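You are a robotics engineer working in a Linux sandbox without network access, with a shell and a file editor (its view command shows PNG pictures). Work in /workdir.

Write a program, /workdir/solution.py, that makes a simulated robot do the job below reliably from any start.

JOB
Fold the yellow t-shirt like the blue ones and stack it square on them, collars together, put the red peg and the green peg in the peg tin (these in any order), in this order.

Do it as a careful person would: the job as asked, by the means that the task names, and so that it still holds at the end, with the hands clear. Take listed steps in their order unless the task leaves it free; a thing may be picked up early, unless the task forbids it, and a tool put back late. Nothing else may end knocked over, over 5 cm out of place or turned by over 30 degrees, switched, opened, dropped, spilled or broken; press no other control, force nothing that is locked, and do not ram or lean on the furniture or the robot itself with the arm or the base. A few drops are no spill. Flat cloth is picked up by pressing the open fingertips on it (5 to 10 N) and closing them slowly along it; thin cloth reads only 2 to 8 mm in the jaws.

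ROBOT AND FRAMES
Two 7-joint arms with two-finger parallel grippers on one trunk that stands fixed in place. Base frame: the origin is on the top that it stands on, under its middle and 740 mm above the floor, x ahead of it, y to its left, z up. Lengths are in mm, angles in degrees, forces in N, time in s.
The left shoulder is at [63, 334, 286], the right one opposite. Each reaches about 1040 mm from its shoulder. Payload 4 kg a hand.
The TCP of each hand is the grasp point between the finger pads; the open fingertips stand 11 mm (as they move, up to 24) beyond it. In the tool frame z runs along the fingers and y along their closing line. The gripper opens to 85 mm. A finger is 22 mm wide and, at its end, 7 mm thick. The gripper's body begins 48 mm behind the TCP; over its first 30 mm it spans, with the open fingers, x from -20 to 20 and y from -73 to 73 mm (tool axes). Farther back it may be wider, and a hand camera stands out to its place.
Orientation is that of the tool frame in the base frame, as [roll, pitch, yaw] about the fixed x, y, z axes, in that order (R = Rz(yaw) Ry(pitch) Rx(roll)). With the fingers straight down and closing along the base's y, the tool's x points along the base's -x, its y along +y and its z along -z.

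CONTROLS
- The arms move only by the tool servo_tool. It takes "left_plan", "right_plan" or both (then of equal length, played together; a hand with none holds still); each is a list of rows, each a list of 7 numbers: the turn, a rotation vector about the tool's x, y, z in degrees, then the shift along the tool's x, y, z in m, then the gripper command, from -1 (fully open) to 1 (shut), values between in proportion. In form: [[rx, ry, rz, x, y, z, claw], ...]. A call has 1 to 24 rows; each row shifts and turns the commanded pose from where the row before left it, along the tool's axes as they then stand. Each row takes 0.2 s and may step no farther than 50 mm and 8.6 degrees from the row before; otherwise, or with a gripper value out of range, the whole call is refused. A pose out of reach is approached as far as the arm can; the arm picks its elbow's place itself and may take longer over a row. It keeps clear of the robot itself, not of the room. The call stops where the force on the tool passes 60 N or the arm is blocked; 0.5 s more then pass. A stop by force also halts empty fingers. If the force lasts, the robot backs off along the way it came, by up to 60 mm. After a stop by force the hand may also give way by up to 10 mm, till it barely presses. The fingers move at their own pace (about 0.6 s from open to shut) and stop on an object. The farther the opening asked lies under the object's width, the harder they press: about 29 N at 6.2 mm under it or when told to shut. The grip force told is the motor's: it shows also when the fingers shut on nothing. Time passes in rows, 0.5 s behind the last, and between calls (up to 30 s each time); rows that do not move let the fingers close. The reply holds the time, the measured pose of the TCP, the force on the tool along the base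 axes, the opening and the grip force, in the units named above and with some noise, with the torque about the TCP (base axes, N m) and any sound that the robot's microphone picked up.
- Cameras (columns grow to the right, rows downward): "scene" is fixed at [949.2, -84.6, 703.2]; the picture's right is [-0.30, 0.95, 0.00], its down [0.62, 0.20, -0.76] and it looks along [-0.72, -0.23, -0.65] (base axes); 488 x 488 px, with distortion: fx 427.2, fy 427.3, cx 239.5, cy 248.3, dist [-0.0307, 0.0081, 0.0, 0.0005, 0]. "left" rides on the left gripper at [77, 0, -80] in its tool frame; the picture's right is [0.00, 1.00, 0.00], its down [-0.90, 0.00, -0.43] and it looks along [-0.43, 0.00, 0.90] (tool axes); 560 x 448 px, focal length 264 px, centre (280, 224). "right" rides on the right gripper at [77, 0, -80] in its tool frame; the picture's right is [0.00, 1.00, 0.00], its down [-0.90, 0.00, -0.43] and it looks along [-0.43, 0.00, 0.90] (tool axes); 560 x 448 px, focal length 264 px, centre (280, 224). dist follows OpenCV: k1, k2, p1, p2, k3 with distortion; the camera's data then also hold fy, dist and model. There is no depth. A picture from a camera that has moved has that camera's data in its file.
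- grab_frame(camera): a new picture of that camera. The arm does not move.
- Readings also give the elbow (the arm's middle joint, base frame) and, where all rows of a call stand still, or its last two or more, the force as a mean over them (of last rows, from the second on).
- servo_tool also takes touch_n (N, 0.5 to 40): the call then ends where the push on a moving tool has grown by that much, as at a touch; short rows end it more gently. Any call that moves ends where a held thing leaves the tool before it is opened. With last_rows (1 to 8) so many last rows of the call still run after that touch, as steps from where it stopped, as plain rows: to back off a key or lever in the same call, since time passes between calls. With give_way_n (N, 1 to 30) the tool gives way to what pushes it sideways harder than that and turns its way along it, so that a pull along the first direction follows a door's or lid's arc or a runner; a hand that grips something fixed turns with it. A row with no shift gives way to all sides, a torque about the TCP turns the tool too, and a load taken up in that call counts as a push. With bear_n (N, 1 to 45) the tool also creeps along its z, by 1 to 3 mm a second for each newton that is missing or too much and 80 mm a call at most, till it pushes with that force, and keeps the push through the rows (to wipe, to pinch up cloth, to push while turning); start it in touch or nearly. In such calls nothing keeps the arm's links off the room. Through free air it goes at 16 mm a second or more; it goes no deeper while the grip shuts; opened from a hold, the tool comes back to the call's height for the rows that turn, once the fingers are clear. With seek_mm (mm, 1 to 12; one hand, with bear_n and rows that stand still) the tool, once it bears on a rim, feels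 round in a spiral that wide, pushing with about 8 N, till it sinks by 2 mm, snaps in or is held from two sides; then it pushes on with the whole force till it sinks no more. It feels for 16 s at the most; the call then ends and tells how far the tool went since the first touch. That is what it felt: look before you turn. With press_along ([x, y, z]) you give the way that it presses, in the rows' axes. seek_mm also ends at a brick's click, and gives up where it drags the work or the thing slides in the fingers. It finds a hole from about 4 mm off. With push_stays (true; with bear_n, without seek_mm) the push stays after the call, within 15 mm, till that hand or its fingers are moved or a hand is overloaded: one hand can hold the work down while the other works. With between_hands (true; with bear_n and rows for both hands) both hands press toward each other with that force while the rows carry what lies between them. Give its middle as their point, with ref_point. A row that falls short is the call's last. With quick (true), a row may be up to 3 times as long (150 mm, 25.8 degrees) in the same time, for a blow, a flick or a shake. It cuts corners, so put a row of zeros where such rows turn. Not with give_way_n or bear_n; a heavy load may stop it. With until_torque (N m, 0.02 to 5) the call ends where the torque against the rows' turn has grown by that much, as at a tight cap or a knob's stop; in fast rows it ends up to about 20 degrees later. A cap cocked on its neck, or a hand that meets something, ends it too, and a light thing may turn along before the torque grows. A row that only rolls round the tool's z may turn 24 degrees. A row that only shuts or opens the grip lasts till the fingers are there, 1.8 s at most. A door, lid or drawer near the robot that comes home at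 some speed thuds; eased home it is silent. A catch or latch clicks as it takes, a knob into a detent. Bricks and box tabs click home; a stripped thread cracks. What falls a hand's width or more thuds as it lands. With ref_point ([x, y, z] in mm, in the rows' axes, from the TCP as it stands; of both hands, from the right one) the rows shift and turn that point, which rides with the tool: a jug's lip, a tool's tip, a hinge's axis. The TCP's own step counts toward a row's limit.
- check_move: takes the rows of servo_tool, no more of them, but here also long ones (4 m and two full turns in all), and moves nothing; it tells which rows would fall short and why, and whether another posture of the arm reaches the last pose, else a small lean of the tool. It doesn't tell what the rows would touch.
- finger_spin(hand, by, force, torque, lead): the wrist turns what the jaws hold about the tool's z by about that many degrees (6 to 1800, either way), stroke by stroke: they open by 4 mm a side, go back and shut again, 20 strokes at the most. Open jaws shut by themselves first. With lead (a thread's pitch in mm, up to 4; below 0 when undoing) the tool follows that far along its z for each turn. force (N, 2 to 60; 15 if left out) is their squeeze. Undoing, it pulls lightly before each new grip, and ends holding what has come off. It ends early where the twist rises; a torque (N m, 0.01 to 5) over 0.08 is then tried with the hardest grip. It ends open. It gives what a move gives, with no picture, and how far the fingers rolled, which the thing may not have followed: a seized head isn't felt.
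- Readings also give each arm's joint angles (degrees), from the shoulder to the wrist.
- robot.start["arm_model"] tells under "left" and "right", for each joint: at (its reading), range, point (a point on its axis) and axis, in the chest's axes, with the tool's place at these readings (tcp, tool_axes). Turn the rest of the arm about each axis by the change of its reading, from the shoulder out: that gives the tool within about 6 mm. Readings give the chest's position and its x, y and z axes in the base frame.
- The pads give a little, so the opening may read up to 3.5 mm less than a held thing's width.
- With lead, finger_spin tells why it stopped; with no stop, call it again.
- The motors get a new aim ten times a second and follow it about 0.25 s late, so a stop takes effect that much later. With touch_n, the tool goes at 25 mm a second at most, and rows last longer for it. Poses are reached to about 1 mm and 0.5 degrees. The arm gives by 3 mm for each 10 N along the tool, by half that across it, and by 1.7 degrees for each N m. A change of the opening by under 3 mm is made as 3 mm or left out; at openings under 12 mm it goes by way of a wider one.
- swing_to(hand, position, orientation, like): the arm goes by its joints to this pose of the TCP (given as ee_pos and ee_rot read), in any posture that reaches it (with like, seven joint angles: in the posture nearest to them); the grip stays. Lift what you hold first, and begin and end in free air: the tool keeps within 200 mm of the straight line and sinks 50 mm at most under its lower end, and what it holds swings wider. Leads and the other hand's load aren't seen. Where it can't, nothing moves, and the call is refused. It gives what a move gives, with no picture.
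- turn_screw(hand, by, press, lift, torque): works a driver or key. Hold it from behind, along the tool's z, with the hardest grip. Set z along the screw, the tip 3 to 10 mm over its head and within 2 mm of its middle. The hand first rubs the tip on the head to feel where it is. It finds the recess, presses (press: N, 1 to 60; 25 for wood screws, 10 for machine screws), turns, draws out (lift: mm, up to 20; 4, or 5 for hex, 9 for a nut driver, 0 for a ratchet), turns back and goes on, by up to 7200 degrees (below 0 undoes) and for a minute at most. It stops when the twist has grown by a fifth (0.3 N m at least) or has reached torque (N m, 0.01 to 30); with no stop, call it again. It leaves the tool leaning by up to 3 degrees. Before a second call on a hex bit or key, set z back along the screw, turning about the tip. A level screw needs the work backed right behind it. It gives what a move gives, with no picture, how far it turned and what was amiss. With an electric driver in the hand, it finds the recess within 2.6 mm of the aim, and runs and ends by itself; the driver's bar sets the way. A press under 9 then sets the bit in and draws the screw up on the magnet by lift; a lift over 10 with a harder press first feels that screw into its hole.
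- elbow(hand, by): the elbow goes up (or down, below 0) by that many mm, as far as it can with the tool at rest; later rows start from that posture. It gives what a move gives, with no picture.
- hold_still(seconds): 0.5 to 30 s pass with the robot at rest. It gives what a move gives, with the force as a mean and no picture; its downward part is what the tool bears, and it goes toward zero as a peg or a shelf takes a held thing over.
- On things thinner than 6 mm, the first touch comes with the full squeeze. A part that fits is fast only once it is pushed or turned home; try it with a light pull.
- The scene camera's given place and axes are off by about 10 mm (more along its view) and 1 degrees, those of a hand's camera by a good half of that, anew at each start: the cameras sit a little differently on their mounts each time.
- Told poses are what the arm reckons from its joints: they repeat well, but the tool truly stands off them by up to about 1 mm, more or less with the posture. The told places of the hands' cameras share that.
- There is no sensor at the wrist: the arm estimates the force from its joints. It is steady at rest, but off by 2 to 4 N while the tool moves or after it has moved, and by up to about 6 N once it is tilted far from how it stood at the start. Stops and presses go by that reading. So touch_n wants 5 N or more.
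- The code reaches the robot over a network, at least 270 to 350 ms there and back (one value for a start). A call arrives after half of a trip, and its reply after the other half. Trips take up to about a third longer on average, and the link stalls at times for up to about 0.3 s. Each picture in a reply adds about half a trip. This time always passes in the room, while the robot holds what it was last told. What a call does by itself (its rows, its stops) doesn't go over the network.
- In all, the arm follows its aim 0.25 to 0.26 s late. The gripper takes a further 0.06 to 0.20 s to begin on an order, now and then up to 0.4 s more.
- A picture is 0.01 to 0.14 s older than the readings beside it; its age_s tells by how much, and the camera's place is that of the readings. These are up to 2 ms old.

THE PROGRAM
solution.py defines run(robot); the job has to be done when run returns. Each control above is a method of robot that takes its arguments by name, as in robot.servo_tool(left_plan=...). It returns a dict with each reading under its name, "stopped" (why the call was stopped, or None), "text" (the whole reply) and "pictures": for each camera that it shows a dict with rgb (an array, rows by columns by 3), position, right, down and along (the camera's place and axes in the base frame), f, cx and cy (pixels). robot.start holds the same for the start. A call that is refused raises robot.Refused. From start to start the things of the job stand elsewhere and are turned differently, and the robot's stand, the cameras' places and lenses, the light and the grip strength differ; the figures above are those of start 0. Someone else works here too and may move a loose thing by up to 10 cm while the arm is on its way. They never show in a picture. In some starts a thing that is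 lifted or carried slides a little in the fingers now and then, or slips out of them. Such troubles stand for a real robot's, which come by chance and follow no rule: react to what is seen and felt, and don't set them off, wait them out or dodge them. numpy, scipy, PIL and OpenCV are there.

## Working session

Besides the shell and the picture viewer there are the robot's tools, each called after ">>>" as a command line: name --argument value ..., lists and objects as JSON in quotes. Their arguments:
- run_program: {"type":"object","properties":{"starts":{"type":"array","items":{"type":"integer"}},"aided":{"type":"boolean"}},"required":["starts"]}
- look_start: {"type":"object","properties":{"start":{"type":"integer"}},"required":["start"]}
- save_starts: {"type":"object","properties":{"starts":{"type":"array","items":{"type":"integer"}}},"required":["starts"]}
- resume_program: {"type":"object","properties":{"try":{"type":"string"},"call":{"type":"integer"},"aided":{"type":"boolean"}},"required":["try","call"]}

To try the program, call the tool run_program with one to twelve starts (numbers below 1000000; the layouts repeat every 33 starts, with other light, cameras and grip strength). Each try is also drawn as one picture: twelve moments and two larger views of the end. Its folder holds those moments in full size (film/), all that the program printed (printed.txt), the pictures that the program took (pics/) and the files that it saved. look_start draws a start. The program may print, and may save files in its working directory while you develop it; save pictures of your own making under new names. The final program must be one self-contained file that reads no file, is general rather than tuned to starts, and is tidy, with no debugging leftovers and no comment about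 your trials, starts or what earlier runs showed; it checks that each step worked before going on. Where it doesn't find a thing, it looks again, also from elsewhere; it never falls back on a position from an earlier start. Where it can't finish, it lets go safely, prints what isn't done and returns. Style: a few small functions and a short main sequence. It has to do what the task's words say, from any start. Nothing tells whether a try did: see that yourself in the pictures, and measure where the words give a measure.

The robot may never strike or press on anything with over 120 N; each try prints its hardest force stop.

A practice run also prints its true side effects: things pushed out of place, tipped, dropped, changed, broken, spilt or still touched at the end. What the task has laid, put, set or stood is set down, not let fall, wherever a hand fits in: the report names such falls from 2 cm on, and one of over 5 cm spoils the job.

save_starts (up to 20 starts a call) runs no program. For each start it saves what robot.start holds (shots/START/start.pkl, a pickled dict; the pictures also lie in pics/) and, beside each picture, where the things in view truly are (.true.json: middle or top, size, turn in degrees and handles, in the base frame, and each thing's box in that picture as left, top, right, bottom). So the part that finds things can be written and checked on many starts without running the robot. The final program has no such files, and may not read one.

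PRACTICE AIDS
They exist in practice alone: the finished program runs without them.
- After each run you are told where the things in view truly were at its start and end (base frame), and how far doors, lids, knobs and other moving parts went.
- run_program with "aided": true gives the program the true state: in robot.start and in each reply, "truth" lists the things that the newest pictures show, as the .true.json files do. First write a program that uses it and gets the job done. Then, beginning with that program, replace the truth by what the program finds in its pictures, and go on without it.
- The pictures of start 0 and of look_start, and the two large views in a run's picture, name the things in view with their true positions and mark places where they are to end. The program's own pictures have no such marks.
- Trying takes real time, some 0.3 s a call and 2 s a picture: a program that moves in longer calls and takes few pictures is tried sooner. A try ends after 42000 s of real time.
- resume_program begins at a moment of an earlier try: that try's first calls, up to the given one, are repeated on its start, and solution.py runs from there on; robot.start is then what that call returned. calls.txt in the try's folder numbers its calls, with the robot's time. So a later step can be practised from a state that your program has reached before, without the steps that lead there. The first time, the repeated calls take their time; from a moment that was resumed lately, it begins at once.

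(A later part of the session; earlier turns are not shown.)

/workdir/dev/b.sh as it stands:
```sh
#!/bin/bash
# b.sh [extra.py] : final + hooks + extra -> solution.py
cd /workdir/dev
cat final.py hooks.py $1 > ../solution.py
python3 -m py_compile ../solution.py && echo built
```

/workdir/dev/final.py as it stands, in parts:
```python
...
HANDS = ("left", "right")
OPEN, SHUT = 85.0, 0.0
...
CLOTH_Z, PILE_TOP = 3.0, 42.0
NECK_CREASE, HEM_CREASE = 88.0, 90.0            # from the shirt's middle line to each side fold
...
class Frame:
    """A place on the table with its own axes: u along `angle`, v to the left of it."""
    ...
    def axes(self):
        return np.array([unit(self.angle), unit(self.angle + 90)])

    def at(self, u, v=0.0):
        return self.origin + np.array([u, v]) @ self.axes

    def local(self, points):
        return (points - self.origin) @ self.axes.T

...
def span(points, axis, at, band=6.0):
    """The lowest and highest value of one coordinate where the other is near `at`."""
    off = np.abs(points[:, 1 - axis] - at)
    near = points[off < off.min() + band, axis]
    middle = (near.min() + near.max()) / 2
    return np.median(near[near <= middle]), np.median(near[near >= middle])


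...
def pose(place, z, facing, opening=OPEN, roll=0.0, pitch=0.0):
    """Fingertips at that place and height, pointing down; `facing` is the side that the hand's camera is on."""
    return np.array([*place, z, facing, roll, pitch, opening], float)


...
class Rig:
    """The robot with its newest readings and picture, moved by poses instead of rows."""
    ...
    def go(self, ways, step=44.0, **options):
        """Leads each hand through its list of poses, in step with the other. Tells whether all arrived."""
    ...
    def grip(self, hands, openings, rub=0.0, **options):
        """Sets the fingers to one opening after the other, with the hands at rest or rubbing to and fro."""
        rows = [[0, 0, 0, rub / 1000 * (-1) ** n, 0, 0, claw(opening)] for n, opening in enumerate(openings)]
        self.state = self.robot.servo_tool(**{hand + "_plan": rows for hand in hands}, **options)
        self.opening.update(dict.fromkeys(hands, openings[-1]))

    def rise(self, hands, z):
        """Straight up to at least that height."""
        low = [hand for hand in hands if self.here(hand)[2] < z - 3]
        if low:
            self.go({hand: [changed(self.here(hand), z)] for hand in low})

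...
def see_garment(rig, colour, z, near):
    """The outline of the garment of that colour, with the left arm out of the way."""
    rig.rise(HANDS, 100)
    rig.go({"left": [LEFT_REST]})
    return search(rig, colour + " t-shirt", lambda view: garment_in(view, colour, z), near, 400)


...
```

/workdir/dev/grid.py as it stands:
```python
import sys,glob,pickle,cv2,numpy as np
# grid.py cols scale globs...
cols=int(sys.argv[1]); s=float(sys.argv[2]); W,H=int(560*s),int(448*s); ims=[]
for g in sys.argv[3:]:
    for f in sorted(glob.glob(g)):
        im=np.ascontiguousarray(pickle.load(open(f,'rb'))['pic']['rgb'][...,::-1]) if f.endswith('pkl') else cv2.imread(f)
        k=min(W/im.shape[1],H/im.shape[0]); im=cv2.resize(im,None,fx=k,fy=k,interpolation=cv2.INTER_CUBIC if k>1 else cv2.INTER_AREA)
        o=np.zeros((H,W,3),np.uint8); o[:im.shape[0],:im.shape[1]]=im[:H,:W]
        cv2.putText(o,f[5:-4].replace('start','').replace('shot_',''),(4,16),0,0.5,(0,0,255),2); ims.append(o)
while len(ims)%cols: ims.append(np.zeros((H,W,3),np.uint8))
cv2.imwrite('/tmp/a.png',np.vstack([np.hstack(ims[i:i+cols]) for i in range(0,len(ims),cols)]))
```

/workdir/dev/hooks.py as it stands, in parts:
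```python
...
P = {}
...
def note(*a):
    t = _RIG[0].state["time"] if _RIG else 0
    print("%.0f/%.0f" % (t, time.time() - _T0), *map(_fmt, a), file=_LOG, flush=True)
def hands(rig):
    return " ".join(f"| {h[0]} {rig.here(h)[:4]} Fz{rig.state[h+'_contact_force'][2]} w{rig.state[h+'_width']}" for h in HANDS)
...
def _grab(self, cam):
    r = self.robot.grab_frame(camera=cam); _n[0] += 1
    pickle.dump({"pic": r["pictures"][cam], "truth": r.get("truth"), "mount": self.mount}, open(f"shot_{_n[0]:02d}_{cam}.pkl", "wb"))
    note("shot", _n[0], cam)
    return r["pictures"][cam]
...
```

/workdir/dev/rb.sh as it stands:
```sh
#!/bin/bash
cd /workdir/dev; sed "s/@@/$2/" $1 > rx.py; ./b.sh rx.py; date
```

```bash
cd /workdir; python3 dev/tops.py 19 0; for s in 0 4 13 15 17; do echo == $s; grep -nE "^[0-9/]+ (\{|pinch|carry_by|lies_square|is_neat|shirt_lies|GO)" runs/019_start$s/log.txt | cut -c1-150 | tail -22; done
```

```text
019_start0 u -114..114 v -95..88 size 228 x 183 fill 0.952 w@ [181, 180, 176, 171, 170] ('top 74', 'neck', [-99.0, -6.0], 'corners', [[99, 86], [-98, 84], [-95, -94], [109, -84]])
019_start1 u -112..116 v -90..92 size 228 x 182 fill 0.957 w@ [178, 180, 176, 172, 176] ('top 76', 'neck', [-97.0, 1.0], 'corners', [[107, 81], [-96, 89], [-97, -88], [106, -83]])
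019_start4 u -119..109 v -94..89 size 228 x 183 fill 0.961 w@ [179, 180, 179, 170, 171] ('top 75', 'neck', [-104.0, -2.0], 'corners', [[-103, 79], [-99, -91], [105, -85], [105, 79]])
019_start5 u -115..114 v -103..87 size 228 x 190 fill 0.946 w@ [179, 180, 177, 176, 174] ('top 73', 'neck', [-100.0, -13.0], 'corners', [[104, 84], [-97, 74], [-91, -101], [106, -88]])
019_start9 u -117..114 v -92..90 size 231 x 182 fill 0.958 w@ [174, 178, 173, 173, 176] ('top 74', 'neck', [-102.0, -2.0], 'corners', [[106, 79], [-98, 81], [-95, -90], [104, -89]])
019_start12 u -116..110 v -89..93 size 226 x 183 fill 0.958 w@ [177, 179, 172, 168, 168] ('top 76', 'neck', [-101.0, 6.0], 'corners', [[-100, 85], [-98, -89], [99, -87], [105, 79]])
019_start13 u -110..115 v -94..92 size 225 x 186 fill 0.953 w@ [179, 183, 182, 178, 175] ('top 75', 'neck', [-98.0, -3.0], 'corners', [[105, 86], [-95, 86], [-97, -92], [108, -87]])
019_start15 u -120..112 v -96..87 size 232 x 183 fill 0.939 w@ [181, 176, 173, 168, 165] ('top 74', 'neck', [-102.0, -7.0], 'corners', [[-96, 82], [-95, -94], [107, -87], [106, 79]])
019_start16 u -117..114 v -94..93 size 231 x 187 fill 0.940 w@ [183, 183, 176, 170, 169] ('top 73', 'neck', [-101.0, -4.0], 'corners', [[101, 85], [-95, 85], [-92, -94], [107, -86]])
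019_start17 u -111..118 v -95..87 size 229 x 182 fill 0.952 w@ [178, 180, 172, 168, 166] ('top 73', 'neck', [-94.0, -4.0], 'corners', [[113, 76], [-90, 83], [-90, -92], [114, -84]])
019_start18 u -119..110 v -79..107 size 229 x 186 fill 0.893 w@ [180, 182, 174, 163, 155] ('top 79', 'neck', [-101.0, 21.0], 'corners', [[107, 72], [-102, 99], [-97, -70], [99, -74]])
019_start19 u -112..116 v -93..96 size 228 x 189 fill 0.939 w@ [182, 187, 184, 180, 177] ('top 74', 'neck', [-99.0, -1.0], 'corners', [[102, 86], [-93, 89], [-97, -90], [102, -85]])
== 0
1:0/0 {'op': 30, 'in': 8}
10:36/103 shirt_lies_along True
13:49/890 pinch True
20:72/1439 shirt_lies_along True
23:85/1876 pinch True
34:119/2214 shirt_lies_along True
37:130/2760 pinch True
44:160/3983 lies_square True
48:170/4023 shirt_lies_along True
52:186/4808 pinch False
56:208/5004 shirt_lies_along True
59:220/5893 pinch True
69:262/6686 shirt_lies_along True
73:277/7583 pinch False
77:292/7718 shirt_lies_along True
81:307/8767 pinch False
85:323/8895 shirt_lies_along True
89:339/9442 pinch False
93:354/9500 shirt_lies_along True
97:368/9861 pinch False
== 4
1:0/0 {'op': 36, 'in': 6}
10:38/126 shirt_lies_along True
13:51/1006 pinch True
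20:75/1511 shirt_lies_along True
23:88/1932 pinch True
34:121/2303 shirt_lies_along True
38:136/3135 pinch True
45:166/4326 lies_square True
49:178/4362 shirt_lies_along True
53:194/5495 pinch False
57:216/5704 shirt_lies_along True
61:231/6644 pinch False
65:253/6776 shirt_lies_along True
69:270/8482 pinch False
73:291/8685 shirt_lies_along True
77:306/9469 pinch False
== 13
1:0/0 {'op': 44, 'in': 4}
10:38/123 shirt_lies_along True
13:50/936 pinch True
20:72/1679 shirt_lies_along True
23:85/2100 pinch True
34:122/2580 shirt_lies_along True
37:134/3269 pinch True
44:164/4337 lies_square True
47:173/4364 GO False None ['ar as the arm can: row 19 (row 19: joint 4 at its end (1 is at the shoulder); short by 7.0 mm and 6.0 degrees)'] {'left': 
48:173/4364 pinch False
51:186/4402 GO False None ['ar as the arm can: row 18 (row 18: joint 4 at its end (1 is at the shoulder); short by 4.0 mm and 3.0 degrees)'] {'left': 
52:186/4402 pinch False
55:201/4454 GO False None ['ar as the arm can: row 20 (row 20: joint 4 at its end (1 is at the shoulder); short by 6.0 mm and 3.0 degrees)'] {'left': 
56:201/4454 pinch False
59:216/4517 GO False None ['ar as the arm can: row 20 (row 20: joint 4 at its end (1 is at the shoulder); short by 6.0 mm and 3.0 degrees)'] {'left': 
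60:216/4517 pinch False
== 15
10:37/117 shirt_lies_along True
13:49/921 pinch True
20:71/1610 shirt_lies_along True
23:82/2003 pinch True
34:117/2390 shirt_lies_along True
37:128/3071 pinch True
44:157/4178 lies_square True
48:168/4217 shirt_lies_along True
52:183/5280 pinch False
56:204/5448 shirt_lies_along True
60:219/6440 pinch False
64:240/6564 shirt_lies_along True
68:254/7673 pinch False
72:276/7852 shirt_lies_along True
75:288/8886 pinch True
85:330/9507 shirt_lies_along True
89:345/9934 pinch False
93:359/9986 shirt_lies_along True
97:374/10381 pinch False
101:390/10461 shirt_lies_along True
104:403/10900 pinch True
111:433/11413 lies_square False
== 17
1:0/0 {'op': 36, 'in': 6}
10:37/116 shirt_lies_along True
13:49/881 pinch True
20:72/1416 shirt_lies_along True
23:85/1833 pinch True
34:118/2168 shirt_lies_along True
37:130/2717 pinch True
44:159/3951 lies_square True
48:170/3987 shirt_lies_along True
52:184/4801 pinch False
56:205/4979 shirt_lies_along True
59:218/5992 pinch True
69:260/6777 shirt_lies_along True
72:272/7680 pinch True
79:302/8964 lies_square True
80:302/8964 is_neat False
```

View /tmp/a.png

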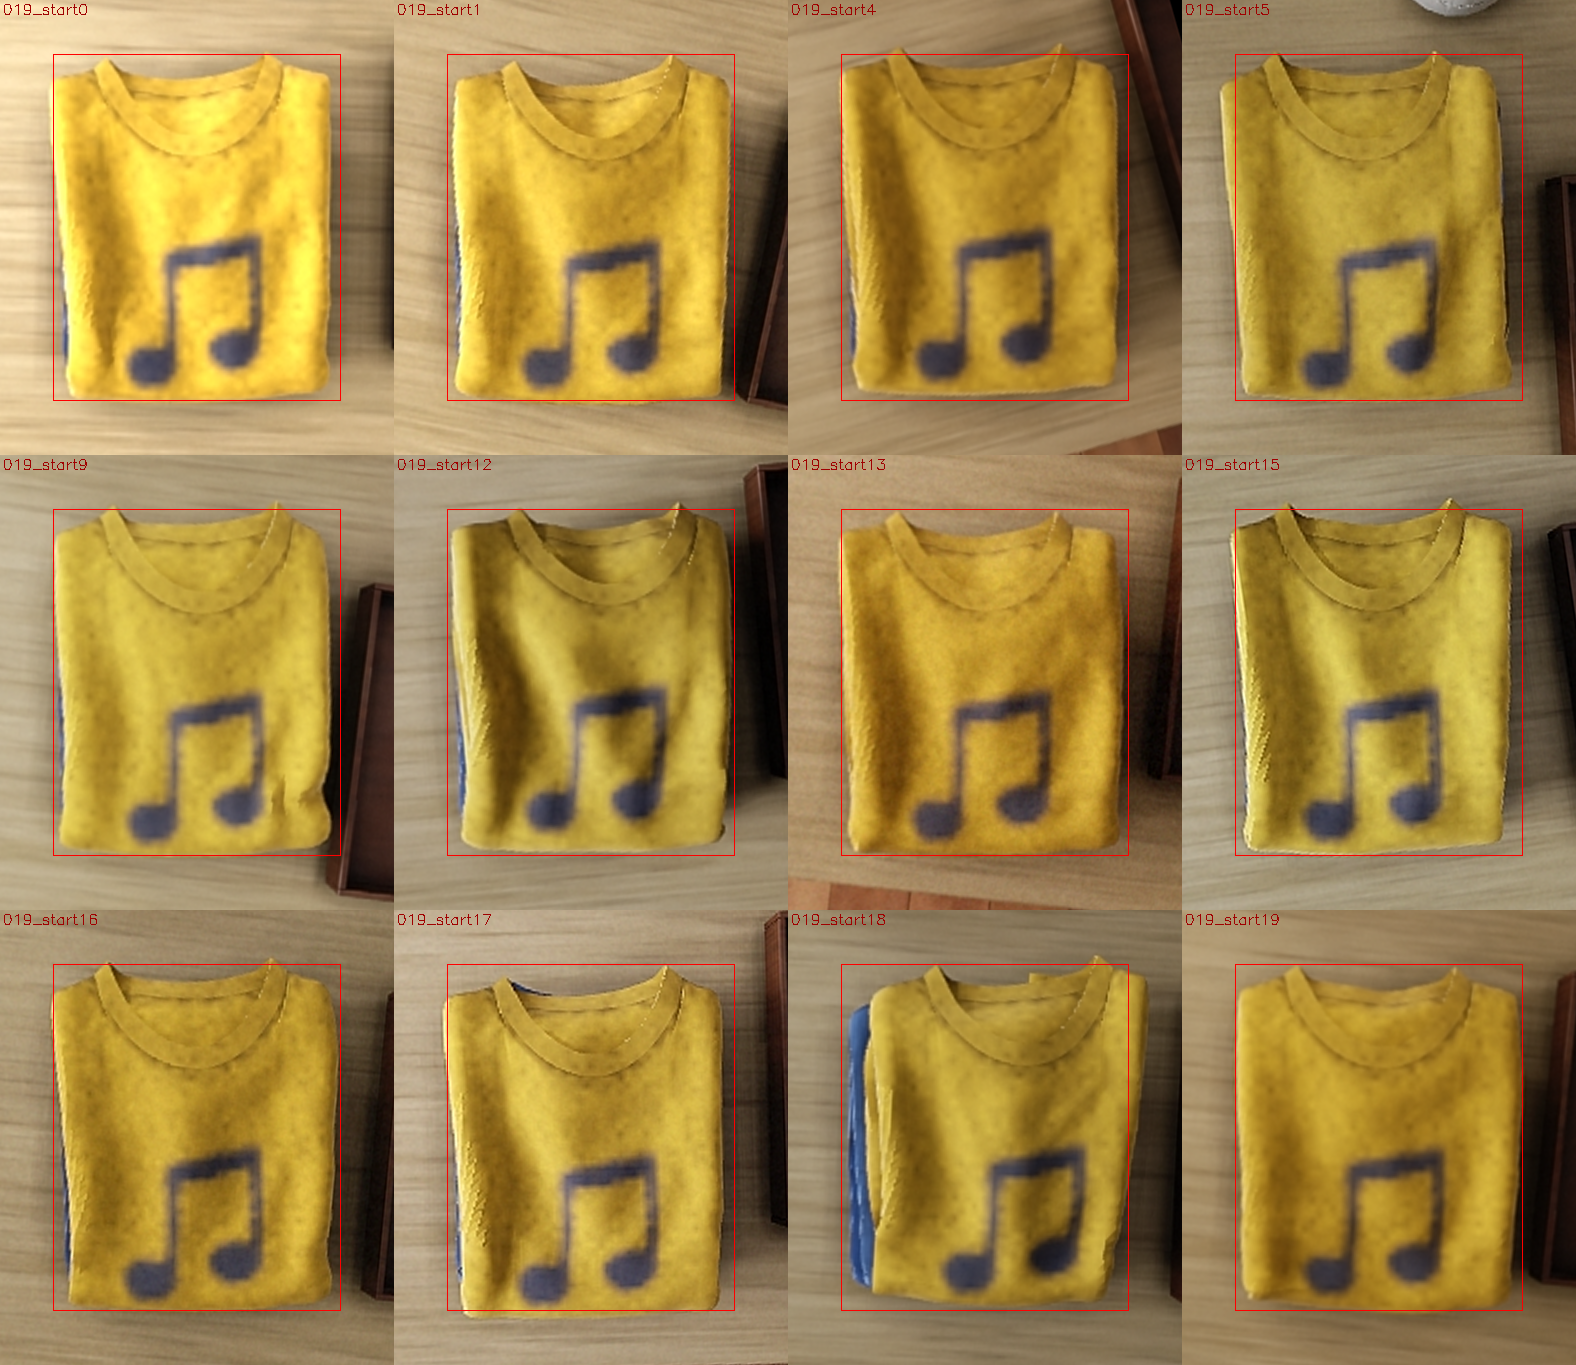

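```bash
cd /workdir; sed -n 1,46p runs/019_start18/log.txt | cut -c1-200; echo; sed -n 28,46p runs/018_start18/log.txt | cut -c1-200; cat dev/strips.py; python3 dev/strips.py 19
```

```text
0/0 {'op': 44, 'in': 4}
15/48 shot 1 right
18/58 shot 2 right
22/69 shot 3 right
26/79 shot 4 right
26/79 fit_mount ([-0.3  0.  -0.4 -3.2  2.1  7. ] 0.75)
31/97 shot 5 right
31/97 flat_shirt G(F(86.9,-138.9,4.2) 435x517)
37/114 shot 6 right
37/114 shirt_lies_along True
41/242 grip  | l [109.2 -49.5   2.8   4.6] Fz7.8 w30.8 | r [492.6 -18.6   2.7   4.2] Fz7.6 w30.0
46/681 grip  | l [109.5 -51.1   3.6   4.6] Fz9.0 w3.6 | r [494.1 -17.3   3.5   4.3] Fz7.9 w3.6
46/681 pinch True
49/1042 held | l [ 132.8 -176.1  164.8    4. ] Fz-1.5 w2.9 | r [ 515.5 -149.1  163.2    4.3] Fz-1.3 w3.6
52/1374 held | l [119.9   6.   17.7   4.1] Fz-0.6 w2.9 | r [503.5  35.1  16.8   4.3] Fz-0.7 w3.6
54/1456 fold_under True
62/1485 shot 7 right
62/1485 follow_shirt G(F(96.1,-72.8,3.7) 434x358)
68/1509 shot 8 right
68/1509 shirt_lies_along True
73/1598 grip  | l [ 129.2 -159.3    3.     3.5] Fz8.3 w29.6 | r [ 512.8 -135.3    2.9    3.4] Fz8.7 w30.8
81/1962 grip  | l [ 129.8 -160.4    3.5    3.3] Fz8.0 w5.6 | r [ 513.8 -134.1    3.7    3.5] Fz8.1 w2.3
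81/1962 pinch True
84/2085 held | l [117.1  34.9 165.6   3.7] Fz-2.5 w3.6 | r [499.4  54.2 165.7   3.5] Fz-0.7 w2.3
87/2179 held | l [ 129.6 -149.1   17.1    3.7] Fz-0.7 w3.6 | r [ 513.2 -125.8   16.1    3.9] Fz-0.3 w2.3
90/2246 fold_under True
98/2275 shot 9 right
98/2275 follow_shirt G(F(96.0,-80.7,2.8) 433x219)
104/2294 shot 10 right
104/2294 shirt_lies_along True
109/2437 grip  | l [ 127.9 -168.1    4.2    3. ] Fz7.8 w30.8 | r [ 511.  -150.3    3.9    2.8] Fz7.6 w30.8
117/2892 grip  | l [ 127.9 -168.3    5.2    2.7] Fz7.8 w3.2 | r [ 512.  -148.7    4.6    3. ] Fz8.2 w1.6
117/2892 pinch True
120/3262 held | l [118.8  24.9 167.8   3.1] Fz-2.0 w3.2 | r [502.   40.  163.5   2.4] Fz-1.1 w1.6
123/3593 held | l [ 127.7 -157.5   16.3    2.6] Fz1.4 w3.2 | r [ 511.8 -141.    17.5    2.9] Fz-0.4 w1.6
126/3702 fold_under True
134/3742 shot 11 right
134/3742 follow_shirt G(F(87.0,-99.4,6.2) 432x188)
139/3763 shot 12 right
139/3763 folded G(F(234.6,228.6,2.8) 221x184)
144/3785 shot 13 right
144/3785 folded G(F(79.1,-86.9,6.2) 438x186)
150/3808 shot 14 right
150/3808 shirt_lies_along True
154/3923 grip  | l [297.6 -21.4   2.9  95.7] Fz7.5 w50.8 | r [ 306.4 -105.1    3.6  -84.6] Fz6.4 w50.4
162/4373 grip  | l [298.1 -23.    6.4  95.8] Fz7.8 w7.2 | r [ 306.1 -104.5    5.8  -84.4] Fz8.2 w7.2

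97/1837 follow_shirt G(F(97.0,-83.1,4.3) 434x184)
103/1856 shot 10 right
103/1856 folded G(F(234.4,228.6,2.9) 221x185)
109/1871 shot 11 right
109/1871 folded G(F(88.0,-78.0,4.6) 442x182)
113/1884 shot 12 right
113/1884 shirt_lies_along True
117/1971 grip  | l [311.8 -17.7   2.7  93.8] Fz8.0 w50.8 | r [ 316.  -101.9    2.4  -86.3] Fz6.0 w50.4
125/2428 grip  | l [312.6 -19.2   6.1  93.7] Fz8.6 w7.2 | r [ 316.8 -100.7    5.5  -86.4] Fz7.9 w7.2
125/2428 pinch True
128/2621 held | l [249.7 -19.9 253.5  93.6] Fz-0.1 w6.8 | r [ 255.1 -106.6  255.   -86.1] Fz-1.2 w6.8
132/2856 held | l [215.8 271.  258.4  92.9] Fz-0.8 w6.8 | r [221.3 185.6 258.5 -87. ] Fz0.4 w6.8
136/3149 held | l [431.7 281.3  55.   92.8] Fz1.4 w6.8 | r [435.6 195.2  57.3 -87.2] Fz1.4 w6.8
142/3505 grip  | l [435.4 304.1  50.4  92.9] Fz9.2 w19.6 | r [440.8 174.4  51.3 -86.9] Fz8.6 w20.0
144/3581 carry_by_fold True
155/3624 shot 13 right
155/3624 folded G(F(234.3,222.8,4.7) 221x178)
155/3624 lies_square True
155/3624 is_neat True
import sys
sys.argv=[sys.argv[0]]+sys.argv[1:]
src=open('/workdir/dev/tops.py').read().split("if __name__")[0]; exec(src)
run=int(sys.argv[1]); ims=[]; S=0.95
for d in sorted(glob.glob(f'/workdir/runs/{run:03d}_*'),key=lambda d:int(d.split('start')[1])):
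    log=open(d+'/log.txt').read()
    m=[m for m in re.findall(r'shot (\d+) right\n\S+ folded G\(F\((.*?),(.*?),(.*?)\) (\d+)x',log) if int(m[4])>330]
    if not m: continue
    m=m[0]; F=Frame(np.array([float(m[1]),float(m[2])]),float(m[3]))
    im,D,v=ortho(d+'/shot_%02d_right.pkl'%int(m[0]),9,F.at(220),(240,120),S,F.angle)
    o=F.local(garment_in(v,'yellow',9))
    y=[t for t in D['truth'] or [] if 'yellow' in t['name']]
    w=[l for l in log.split('\n') if ' grip ' in l and 'w50' not in l and 'w30' not in l]
    print(d.split('/')[-1],[int(np.ptp(span(o,1,u))) for u in (30,70,120,170,220,270,320,370,420)], F.local(np.array(y[0]['neck'][:2])).round() if y else '', F.local(np.array(y[0]['own_corners'])[:,:2]).round().astype(int).tolist() if y else '', [re.findall(r' w(\S+)',l) for l in w[:3]])
    cv2.putText(im,d.split('/')[-1],(2,14),0,0.5,(0,0,160),1); ims.append(im)
while len(ims)%6: ims.append(ims[0]*0)
cv2.imwrite('/tmp/a.png',np.vstack([np.hstack(ims[i:i+6]) for i in range(0,len(ims),6)]))
019_start0 [175, 173, 172, 170, 172, 173, 174, 177, 176] [10.  1.] [[441, -33], [442, 32], [99, -69], [97, 68]] [['4.8', '4.8'], ['4.8', '4.4'], ['7.6', '7.1']]
019_start1 [177, 173, 170, 169, 171, 173, 176, 177, 176] [10. -0.] [[442, -33], [438, 20], [95, -74], [98, 65]] [['3.8', '5.2'], ['5.9', '6.3'], ['8.4', '8.4']]
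019_start4 [173, 173, 172, 170, 171, 173, 172, 174, 175] [11.  1.] [[442, -34], [441, 16], [101, -74], [95, 64]] [['4.4', '4.4'], ['5.3', '5.3'], ['7.3', '7.3']]
019_start5 [174, 171, 170, 173, 177, 181, 185, 186, 186] [11. -2.] [[442, -42], [443, 36], [103, -70], [102, 60]] [['5.3', '5.6'], ['5.3', '5.9'], ['7.1', '6.8']]
019_start9 [171, 171, 169, 169, 174, 177, 179, 182, 184] [11. -1.] [[445, -36], [443, 26], [101, -70], [98, 66]] [['5.2', '5.2'], ['5.2', '6.5'], ['8.0', '7.5']]
019_start12 [172, 174, 168, 166, 170, 171, 169, 170, 171] [10.  6.] [[436, -24], [440, 14], [97, -71], [91, 59]] [['3.2', '4.3'], ['29.9', '29.9'], ['4.3', '4.9']]
019_start13 [174, 175, 173, 172, 172, 174, 174, 175, 176] [10.  1.] [[441, -32], [440, 32], [98, -68], [99, 61]] [['3.6', '4.3'], ['5.6', '4.8'], ['7.6', '8.0']]
019_start15 [172, 170, 165, 165, 169, 170, 171, 174, 174] [13.  1.] [[444, -34], [446, 25], [103, -75], [102, 65]] [['3.5', '4.8'], ['4.8', '4.0'], ['6.8', '7.5']]
019_start16 [172, 171, 170, 168, 171, 172, 173, 175, 179] [11.  0.] [[441, -23], [444, 20], [100, -73], [97, 69]] [['4.7', '5.0'], ['4.7', '5.8'], ['7.6', '7.6']]
019_start17 [171, 172, 166, 164, 168, 170, 170, 171, 171] [10. -0.] [[440, -21], [441, 17], [99, -72], [94, 66]] [['4.8', '4.8'], ['5.2', '4.8'], ['7.6', '7.6']]
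019_start18 [154, 156, 179, 152, 152, 150, 154, 174, 171] [14.  3.] [[421, -93], [439, 4], [109, -98], [95, 55]] [['3.6', '3.6'], ['5.6', '2.3'], ['3.2', '1.6']]
019_start19 [177, 176, 177, 174, 174, 174, 176, 178, 179] [10. -1.] [[442, -35], [441, 25], [97, -68], [96, 64]] [['29.7', '29.9'], ['3.2', '5.3'], ['29.9', '29.9']]
```

View /tmp/a.png

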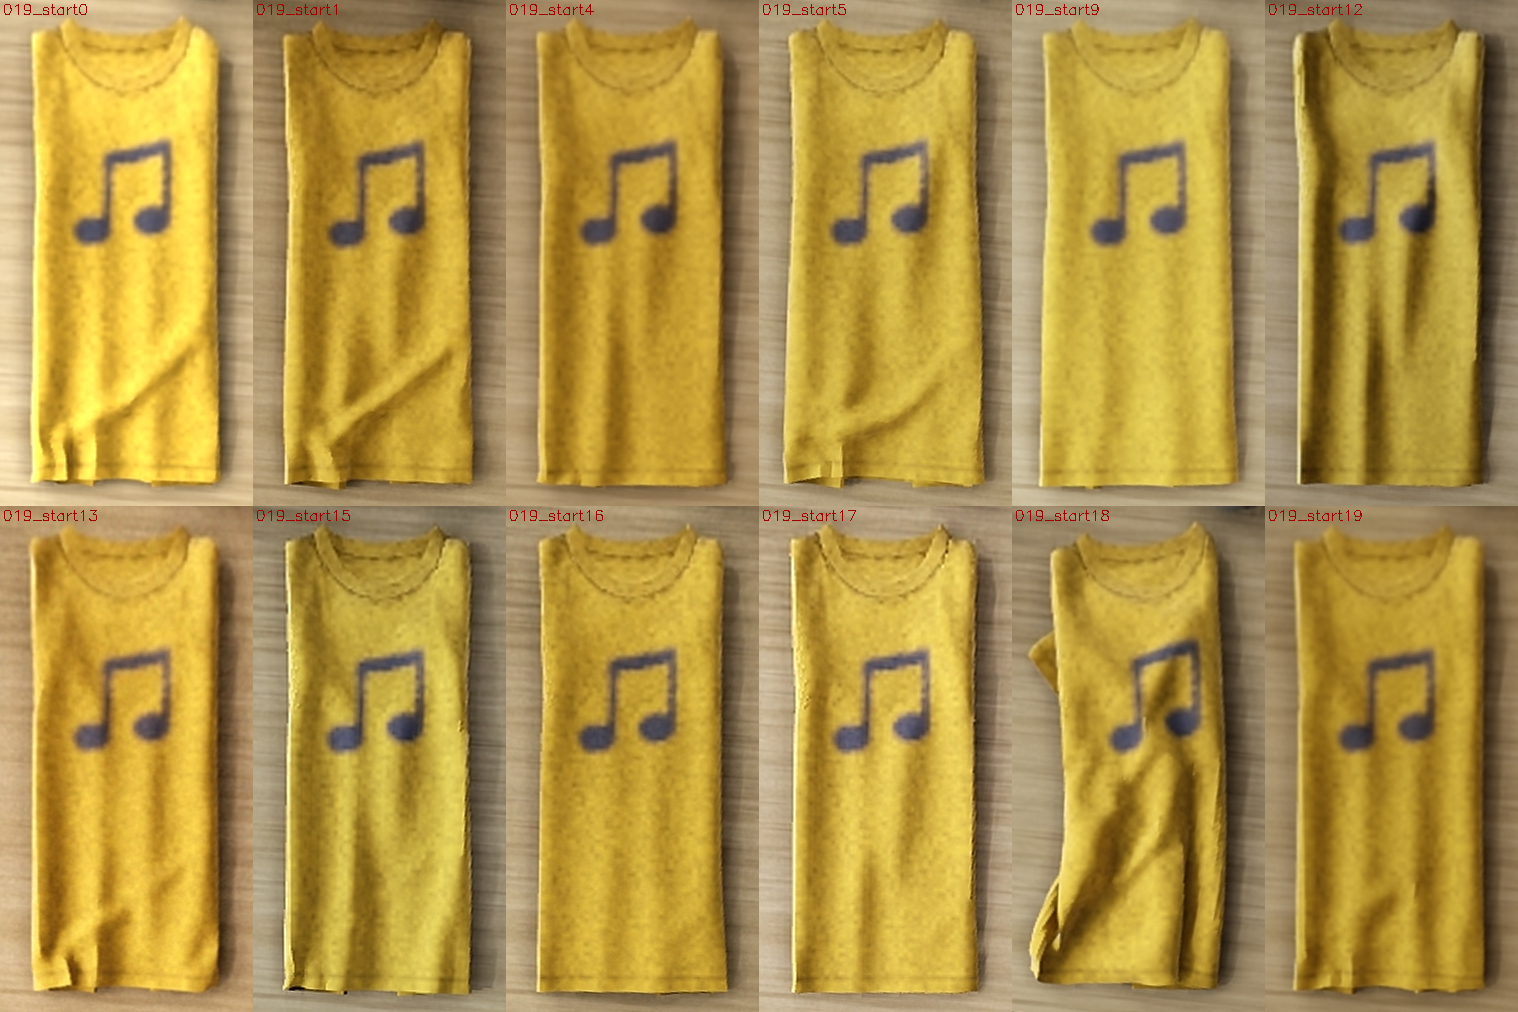

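```bash
cd /workdir; python3 - <<'EOF'
import glob,re
for d in sorted(glob.glob('runs/01[0-9]_*')+glob.glob('runs/00[89]_*')):
    try: L=open(d+'/log.txt').read().split('\n')
    except: continue
    out=[]
    for i,l in enumerate(L):
        if ' pinch ' in l:
            j=i-1
            while j>0 and (' grip ' not in L[j] or (re.findall(r' w([\d.]+)',L[j]) and float(re.findall(r' w([\d.]+)',L[j])[0])>20)): j-=1
            w=re.findall(r' w([\d.]+)',L[j]); z=re.findall(r'\[\s*\S+\s+\S+\s+(\S+)',L[j]); f=re.findall(r'Fz(\S+)',L[j])
            out.append('/'.join(w)+l.split()[-1][0])
        if 'follow_shirt' in l: out.append('->'+re.findall(r'x(\d+)\)',l)[0])
        if 'lies_square' in l: break
    if out: print(d[5:],*out)
EOF
python3 dev/grid.py 3 1.0 runs/019_start18/shot_07_right.pkl runs/019_start18/shot_08_right.pkl runs/019_start18/shot_09_right.pkl runs/019_start18/shot_10_right.pkl runs/019_start18/shot_11_right.pkl runs/019_start18/shot_14_right.pkl
```

```text
010_start0 g
010_start1 g
010_start2 g
010_start3 g
010_start4 g
010_start5 g
013_start0 4.8/4.8T ->265 4.8/4.8T ->182 7.6/7.1T
013_start1 5.6/5.9T ->262 5.6/5.6T ->179 7.3/7.3T
013_start12 4.3/4.9T ->265 4.1/4.9T ->177 7.5/6.7T
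013_start13 3.6/5.6T ->262 5.2/2.4T ->179 8.0/7.1T
013_start15 4.5/4.8T ->263 4.8/4.8T ->176 7.2/8.5T
013_start16 4.7/4.7T ->265 4.3/5.8T ->179 7.6/7.9T
013_start17 4.8/3.6T ->264 4.4/4.8T ->173 6.8/7.2T
013_start18 4.4/4.8T ->263 5.6/2.9T ->175 7.5/8.5T
013_start19 3.7/5.3T ->264 3.7/4.8T ->182 8.5/7.6T
013_start4 4.8/4.8T ->266 5.3/4.8T ->173 6.8/7.7T
013_start5 3.7/5.3T ->265 5.3/5.9T ->189 8.4/8.1T
013_start9 4.8/6.0T ->264 6.0/6.0T ->176 7.2/7.2T
014_start0 4.4/5.2T ->260 5.2/4.4T ->171 8.0/8.0T
014_start1 5.6/5.2T ->260 3.5/5.6T ->171 7.7/7.3T
014_start12 5.2/4.3T ->264 2.9/4.9T ->173 7.2/7.2T
014_start13 3.6/5.2T ->261 3.2/2.4T ->174 8.4/8.0T
014_start15 3.5/5.2T ->264 4.8/5.2T ->172 7.2/7.5T
014_start16 5.0/5.0T ->265 4.3/4.7T ->169 7.2/7.2T
014_start17 4.8/5.2T ->263 5.2/4.8T ->171 7.6/7.2T
014_start18 4.4/6.0T ->264 4.0/2.0T ->174 8.1/8.1T
014_start19 3.2/2.1T ->262 3.2/4.8T ->174 8.1/8.1T
014_start4 4.4/3.5T ->265 4.8/3.5T ->173 6.8/7.7T
014_start5 4.7/4.7T ->264 4.7/4.7T ->181 7.8/7.1T
014_start9 5.5/5.5T ->261 5.2/6.0T ->171 7.5/8.5T
018_start0 4.8/4.4T ->355 4.8/5.7T ->184 7.6/7.6T
018_start1 4.5/6.6T ->356 5.6/6.6T ->181 8.0/8.0T
018_start12 4.9/3.2T ->360 3.2/4.3T ->187 6.7/6.7T
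018_start13 3.6/2.4T ->355 3.6/5.6T ->183 7.6/8.0T
018_start15 4.5/5.2T ->359 4.5/4.8T ->187 7.2/7.5T
018_start16 4.7/4.7T ->360 3.6/5.0T ->190 7.6/7.6T
018_start17 3.6/4.8T ->358 4.8/4.0T ->181 7.6/7.6T
018_start18 4.8/3.6T ->357 3.2/3.2T ->184 7.2/7.2T
018_start19 4.4/5.3T ->356 3.7/2.8T ->183 8.1/7.1T
018_start4 4.8/4.8T ->360 4.8/5.3T ->179 6.4/7.7T
018_start5 5.3/5.9T ->357 5.3/5.3T ->187 7.1/7.8T
018_start9 4.8/6.5T ->354 5.5/5.5T ->182 8.0/7.5T
019_start0 4.8/4.8T ->359 4.8/4.4T ->187 7.6/7.1T
019_start1 3.8/5.2T ->355 5.9/6.3T ->184 8.4/8.4T
019_start12 3.2/4.3T ->361 4.3/4.9T ->185 6.7/6.7T
019_start13 3.6/4.3T ->359 5.6/4.8T ->185 7.6/8.0T
019_start15 3.5/4.8T ->359 4.8/4.0T ->183 6.8/7.5T
019_start16 4.7/5.0T ->359 4.7/5.8T ->190 7.6/7.6T
019_start17 4.8/4.8T ->358 5.2/4.8T ->184 7.6/7.6T
019_start18 3.6/3.6T ->358 5.6/2.3T ->219 3.2/1.6T ->188 7.2/7.2T
019_start19 3.2/5.3T ->356 5.3/2.8T ->187 8.1/7.6T
019_start4 4.4/4.4T ->361 5.3/5.3T ->190 7.3/7.3T
019_start5 5.3/5.6T ->360 5.3/5.9T ->191 7.1/6.8T
019_start9 5.2/5.2T ->358 5.2/6.5T ->188 8.0/7.5T
```

View /tmp/a.png

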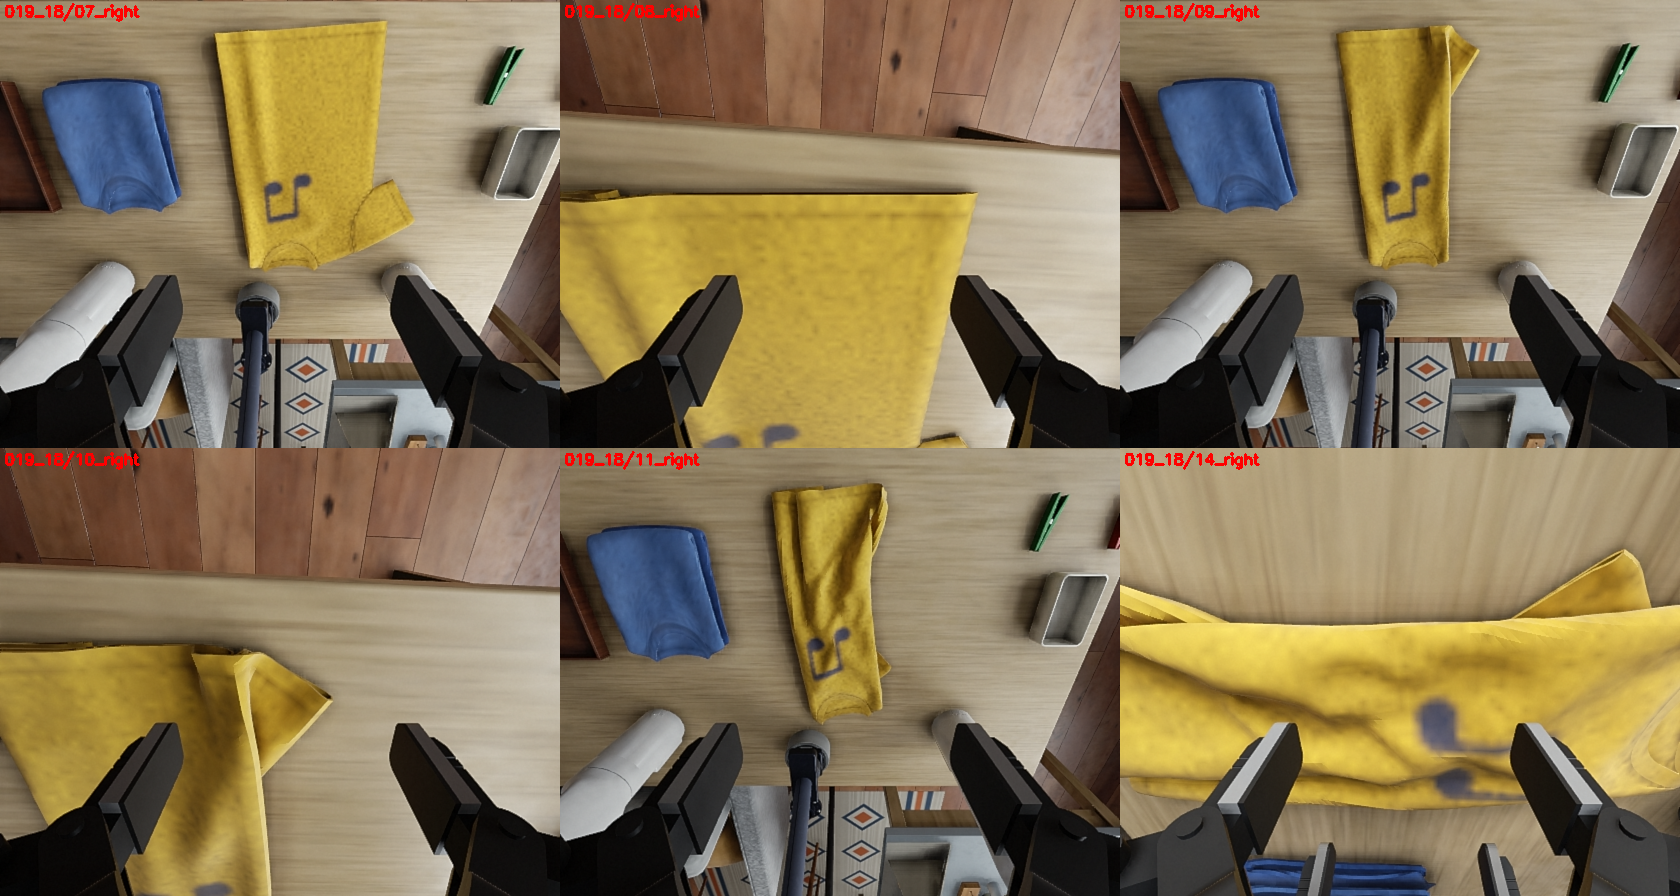

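```bash
cd /workdir; sed -n 1,40p runs/019_start18/calls.txt | cut -c1-150
cat > dev/r3t.py <<'EOF'


def run(robot):
    P.update(@@)
    note(P)
    rig = Rig(robot)
    rig.mount = np.array([-0.3, 0, -0.4, -3.2, 2.1, 7.0])
    rig.opening = dict.fromkeys(HANDS, SHUT)
    frame, side, opening = Frame(np.array([96.1, -72.8]), 3.7), -1, 30
    shift = np.array([0, -5.0]) @ frame.axes
    places = {"left": frame.at(28, side * NECK_CREASE), "right": frame.at(434 - 22, side * HEM_CREASE)}
    out = side * frame.axes[1]
    end = shift - opening / 2 * out
    top = end - 182 * out
    def way(*stops):
        return {hand: [pose(place + move, z, frame.angle, gap) for move, z, gap in stops] for hand, place in places.items()}
    def pics(tag):
        note(tag, hands(rig))
        for cam in ("scene", "right"): _grab(rig, cam)
    note("begin", hands(rig))
    if P.get("repinch"):
        rig.grip(HANDS, [opening] * 3)
        rig.rise(HANDS, 40)
        o2 = P["repinch"]
        rig.go(way((0 * out, 40, o2), (0 * out, 9, o2)))
        rig.grip(HANDS, [o2] * 6, bear_n=8)
        rig.grip(HANDS, [*np.linspace(o2, 14, 7)[1:], SHUT, SHUT, SHUT], rub=0.2, bear_n=8)
    rig.go(way((top / 2 + 10 * out, 123, SHUT), (top, 170, SHUT)), step=25)
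    if P.get("watch"):
        pics("top")
        for k in (0.4, 0.6, 0.8, 1.0):
            rig.go(way((top + k * (end - top), 170 - 153 * k, SHUT)), step=25); pics("k%.1f" % k)
    else:
        rig.go(way(*[(end - d * out, z, SHUT) for d, z in P.get("path", [])], (end, 17, SHUT)), step=P.get("step", 25))
    rig.go(way((end, 17, 36), (end, 17, 36), (end + 12 * out, 52, 36), (end + 12 * out, 107, 36)), step=30)
    o = frame.local(see_garment(rig, "yellow", CLOTH_Z, frame.at(217)))
    print("v", o[:, 1].min(), o[:, 1].max(), [np.round(span(o, 1, u)).tolist() for u in (30, 120, 220, 320, 410)])
EOF
cd dev; ./rb.sh r3t.py "watch=1"
```

```text
1 6.7 s swing_to
2 12.6 s swing_to
3 13.6 s servo_tool
4 14.7 s servo_tool
5 15.0 s grab_frame
6 18.4 s servo_tool
7 18.7 s grab_frame
8 22.5 s servo_tool
9 22.8 s grab_frame
10 26.2 s servo_tool
11 26.5 s grab_frame
12 27.9 s servo_tool
13 31.4 s servo_tool
14 31.7 s grab_frame
15 36.6 s servo_tool
16 36.9 s grab_frame
17 39.2 s servo_tool
18 41.2 s servo_tool
19 45.9 s servo_tool
20 48.7 s servo_tool
21 51.7 s servo_tool
22 53.9 s servo_tool
23 58.1 s servo_tool
24 59.1 s servo_tool
25 62.3 s servo_tool
26 62.6 s grab_frame
27 68.5 s servo_tool
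28 68.8 s grab_frame
29 70.9 s servo_tool
30 73.0 s servo_tool
31 80.8 s servo_tool
32 84.0 s servo_tool
33 86.8 s servo_tool
34 89.5 s servo_tool
35 94.7 s servo_tool
36 95.7 s servo_tool
37 98.3 s servo_tool
38 98.6 s grab_frame
39 104.5 s servo_tool
40 104.8 s grab_frame
built
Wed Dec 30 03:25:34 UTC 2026
```

>>> resume_program --try "019_start18" --call 31 --aided true

```text
start 18: the program ran to its end; ended at 106 s after 20 calls; force stops 0; side effects: none; picture: runs/020_start18/film.png
truly, at the start (base frame, mm): yellow t-shirt middle [289.0, -125.0, 2.0], its own corners (two of the hem, then the upper outer ends) [[532.0, -275.0, 2.0], [508.0, 57.0, 2.0], [157.0, 118.0, 3.0], [192.0, -385.0, 3.0]], the middle of its top edge [86.0, -140.0, 2.0], 100% lying open; red peg middle [469.0, -531.0, 8.0], turned 178.0 degrees; peg tin top [330.0, -475.0, 4.0], turned 90.0 degrees; green peg middle [465.0, -406.0, 8.0], turned 168.0 degrees; peg tin middle [330.0, -475.0, 20.0], turned 90.0 degrees; folded blue t-shirt middle [344.0, 235.0, 31.0], turned 93.0 degrees; folded blue t-shirt middle [345.0, 230.0, 10.0], turned 90.0 degrees
truly, at the end (base frame, mm): yellow t-shirt middle [297.0, -68.0, 7.0], its own corners (two of the hem, then the upper outer ends) [[498.0, -183.0, 2.0], [525.0, -31.0, 1.0], [190.0, -142.0, 1.0], [184.0, -7.0, 7.0]], the middle of its top edge [98.0, -80.0, 2.0], 52% lying open; red peg middle [469.0, -531.0, 8.0], turned 178.0 degrees; peg tin top [330.0, -475.0, 4.0], turned 90.0 degrees; green peg middle [465.0, -406.0, 8.0], turned 168.0 degrees; dark tray middle [345.0, 500.0, 13.0], turned 90.0 degrees; folded blue t-shirt middle [344.0, 235.0, 31.0], turned 93.0 degrees; folded blue t-shirt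 middle [345.0, 230.0, 10.0], turned 90.0 degrees
v -92.25246874393227 86.67519092639267 [[-90.0, 85.0], [-90.0, 82.0], [-90.0, 85.0], [-90.0, 84.0], [-85.0, 86.0]]
```

```bash
cd /workdir; cut -c1-170 runs/020_start18/log.txt; python3 dev/grid.py 4 0.8 'runs/020_start18/shot_*.pkl'
```

```text
0/1044 {'watch': 1}
81/1045 begin | l [ 130.1 -160.5    3.8    3.3] Fz8.0 w5.6 | r [ 514.  -134.     3.6    3.5] Fz8.1 w2.3
84/1145 held | l [117.4  34.  166.5   3.7] Fz-1.7 w3.6 | r [499.4  53.7 165.3   3.5] Fz-0.7 w2.3
84/1145 top | l [117.4  34.  166.5   3.7] Fz-1.7 w3.6 | r [499.4  53.7 165.3   3.5] Fz-0.7 w2.3
84/1155 shot 1 scene
84/1169 shot 2 right
86/1210 held | l [121.5 -39.2 107.7   3.7] Fz-0.6 w3.6 | r [505.4 -16.1 109.3   4. ] Fz-0.1 w2.3
86/1210 k0.4 | l [121.5 -39.2 107.7   3.7] Fz-0.6 w3.6 | r [505.4 -16.1 109.3   4. ] Fz-0.1 w2.3
86/1219 shot 3 scene
86/1231 shot 4 right
89/1264 held | l [124.9 -76.   78.3   3.7] Fz-3.1 w3.6 | r [508.  -53.8  77.7   3.4] Fz-0.3 w2.3
89/1264 k0.6 | l [124.9 -76.   78.3   3.7] Fz-3.1 w3.6 | r [508.  -53.8  77.7   3.4] Fz-0.3 w2.3
89/1273 shot 5 scene
89/1286 shot 6 right
91/1317 held | l [ 127.2 -112.7   48.1    3.7] Fz-0.9 w3.6 | r [510.5 -90.   46.9   3.9] Fz-0.3 w2.3
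91/1317 k0.8 | l [ 127.2 -112.7   48.1    3.7] Fz-0.9 w3.6 | r [510.5 -90.   46.9   3.9] Fz-0.3 w2.3
91/1327 shot 7 scene
91/1340 shot 8 right
94/1392 held | l [ 127.7 -149.1   17.2    4.1] Fz-1.2 w3.6 | r [ 511.7 -125.5   18.1    3.9] Fz-0.4 w2.3
94/1392 k1.0 | l [ 127.7 -149.1   17.2    4.1] Fz-1.2 w3.6 | r [ 511.7 -125.5   18.1    3.9] Fz-0.4 w2.3
94/1400 shot 9 scene
94/1413 shot 10 right
105/1477 shot 11 right
```

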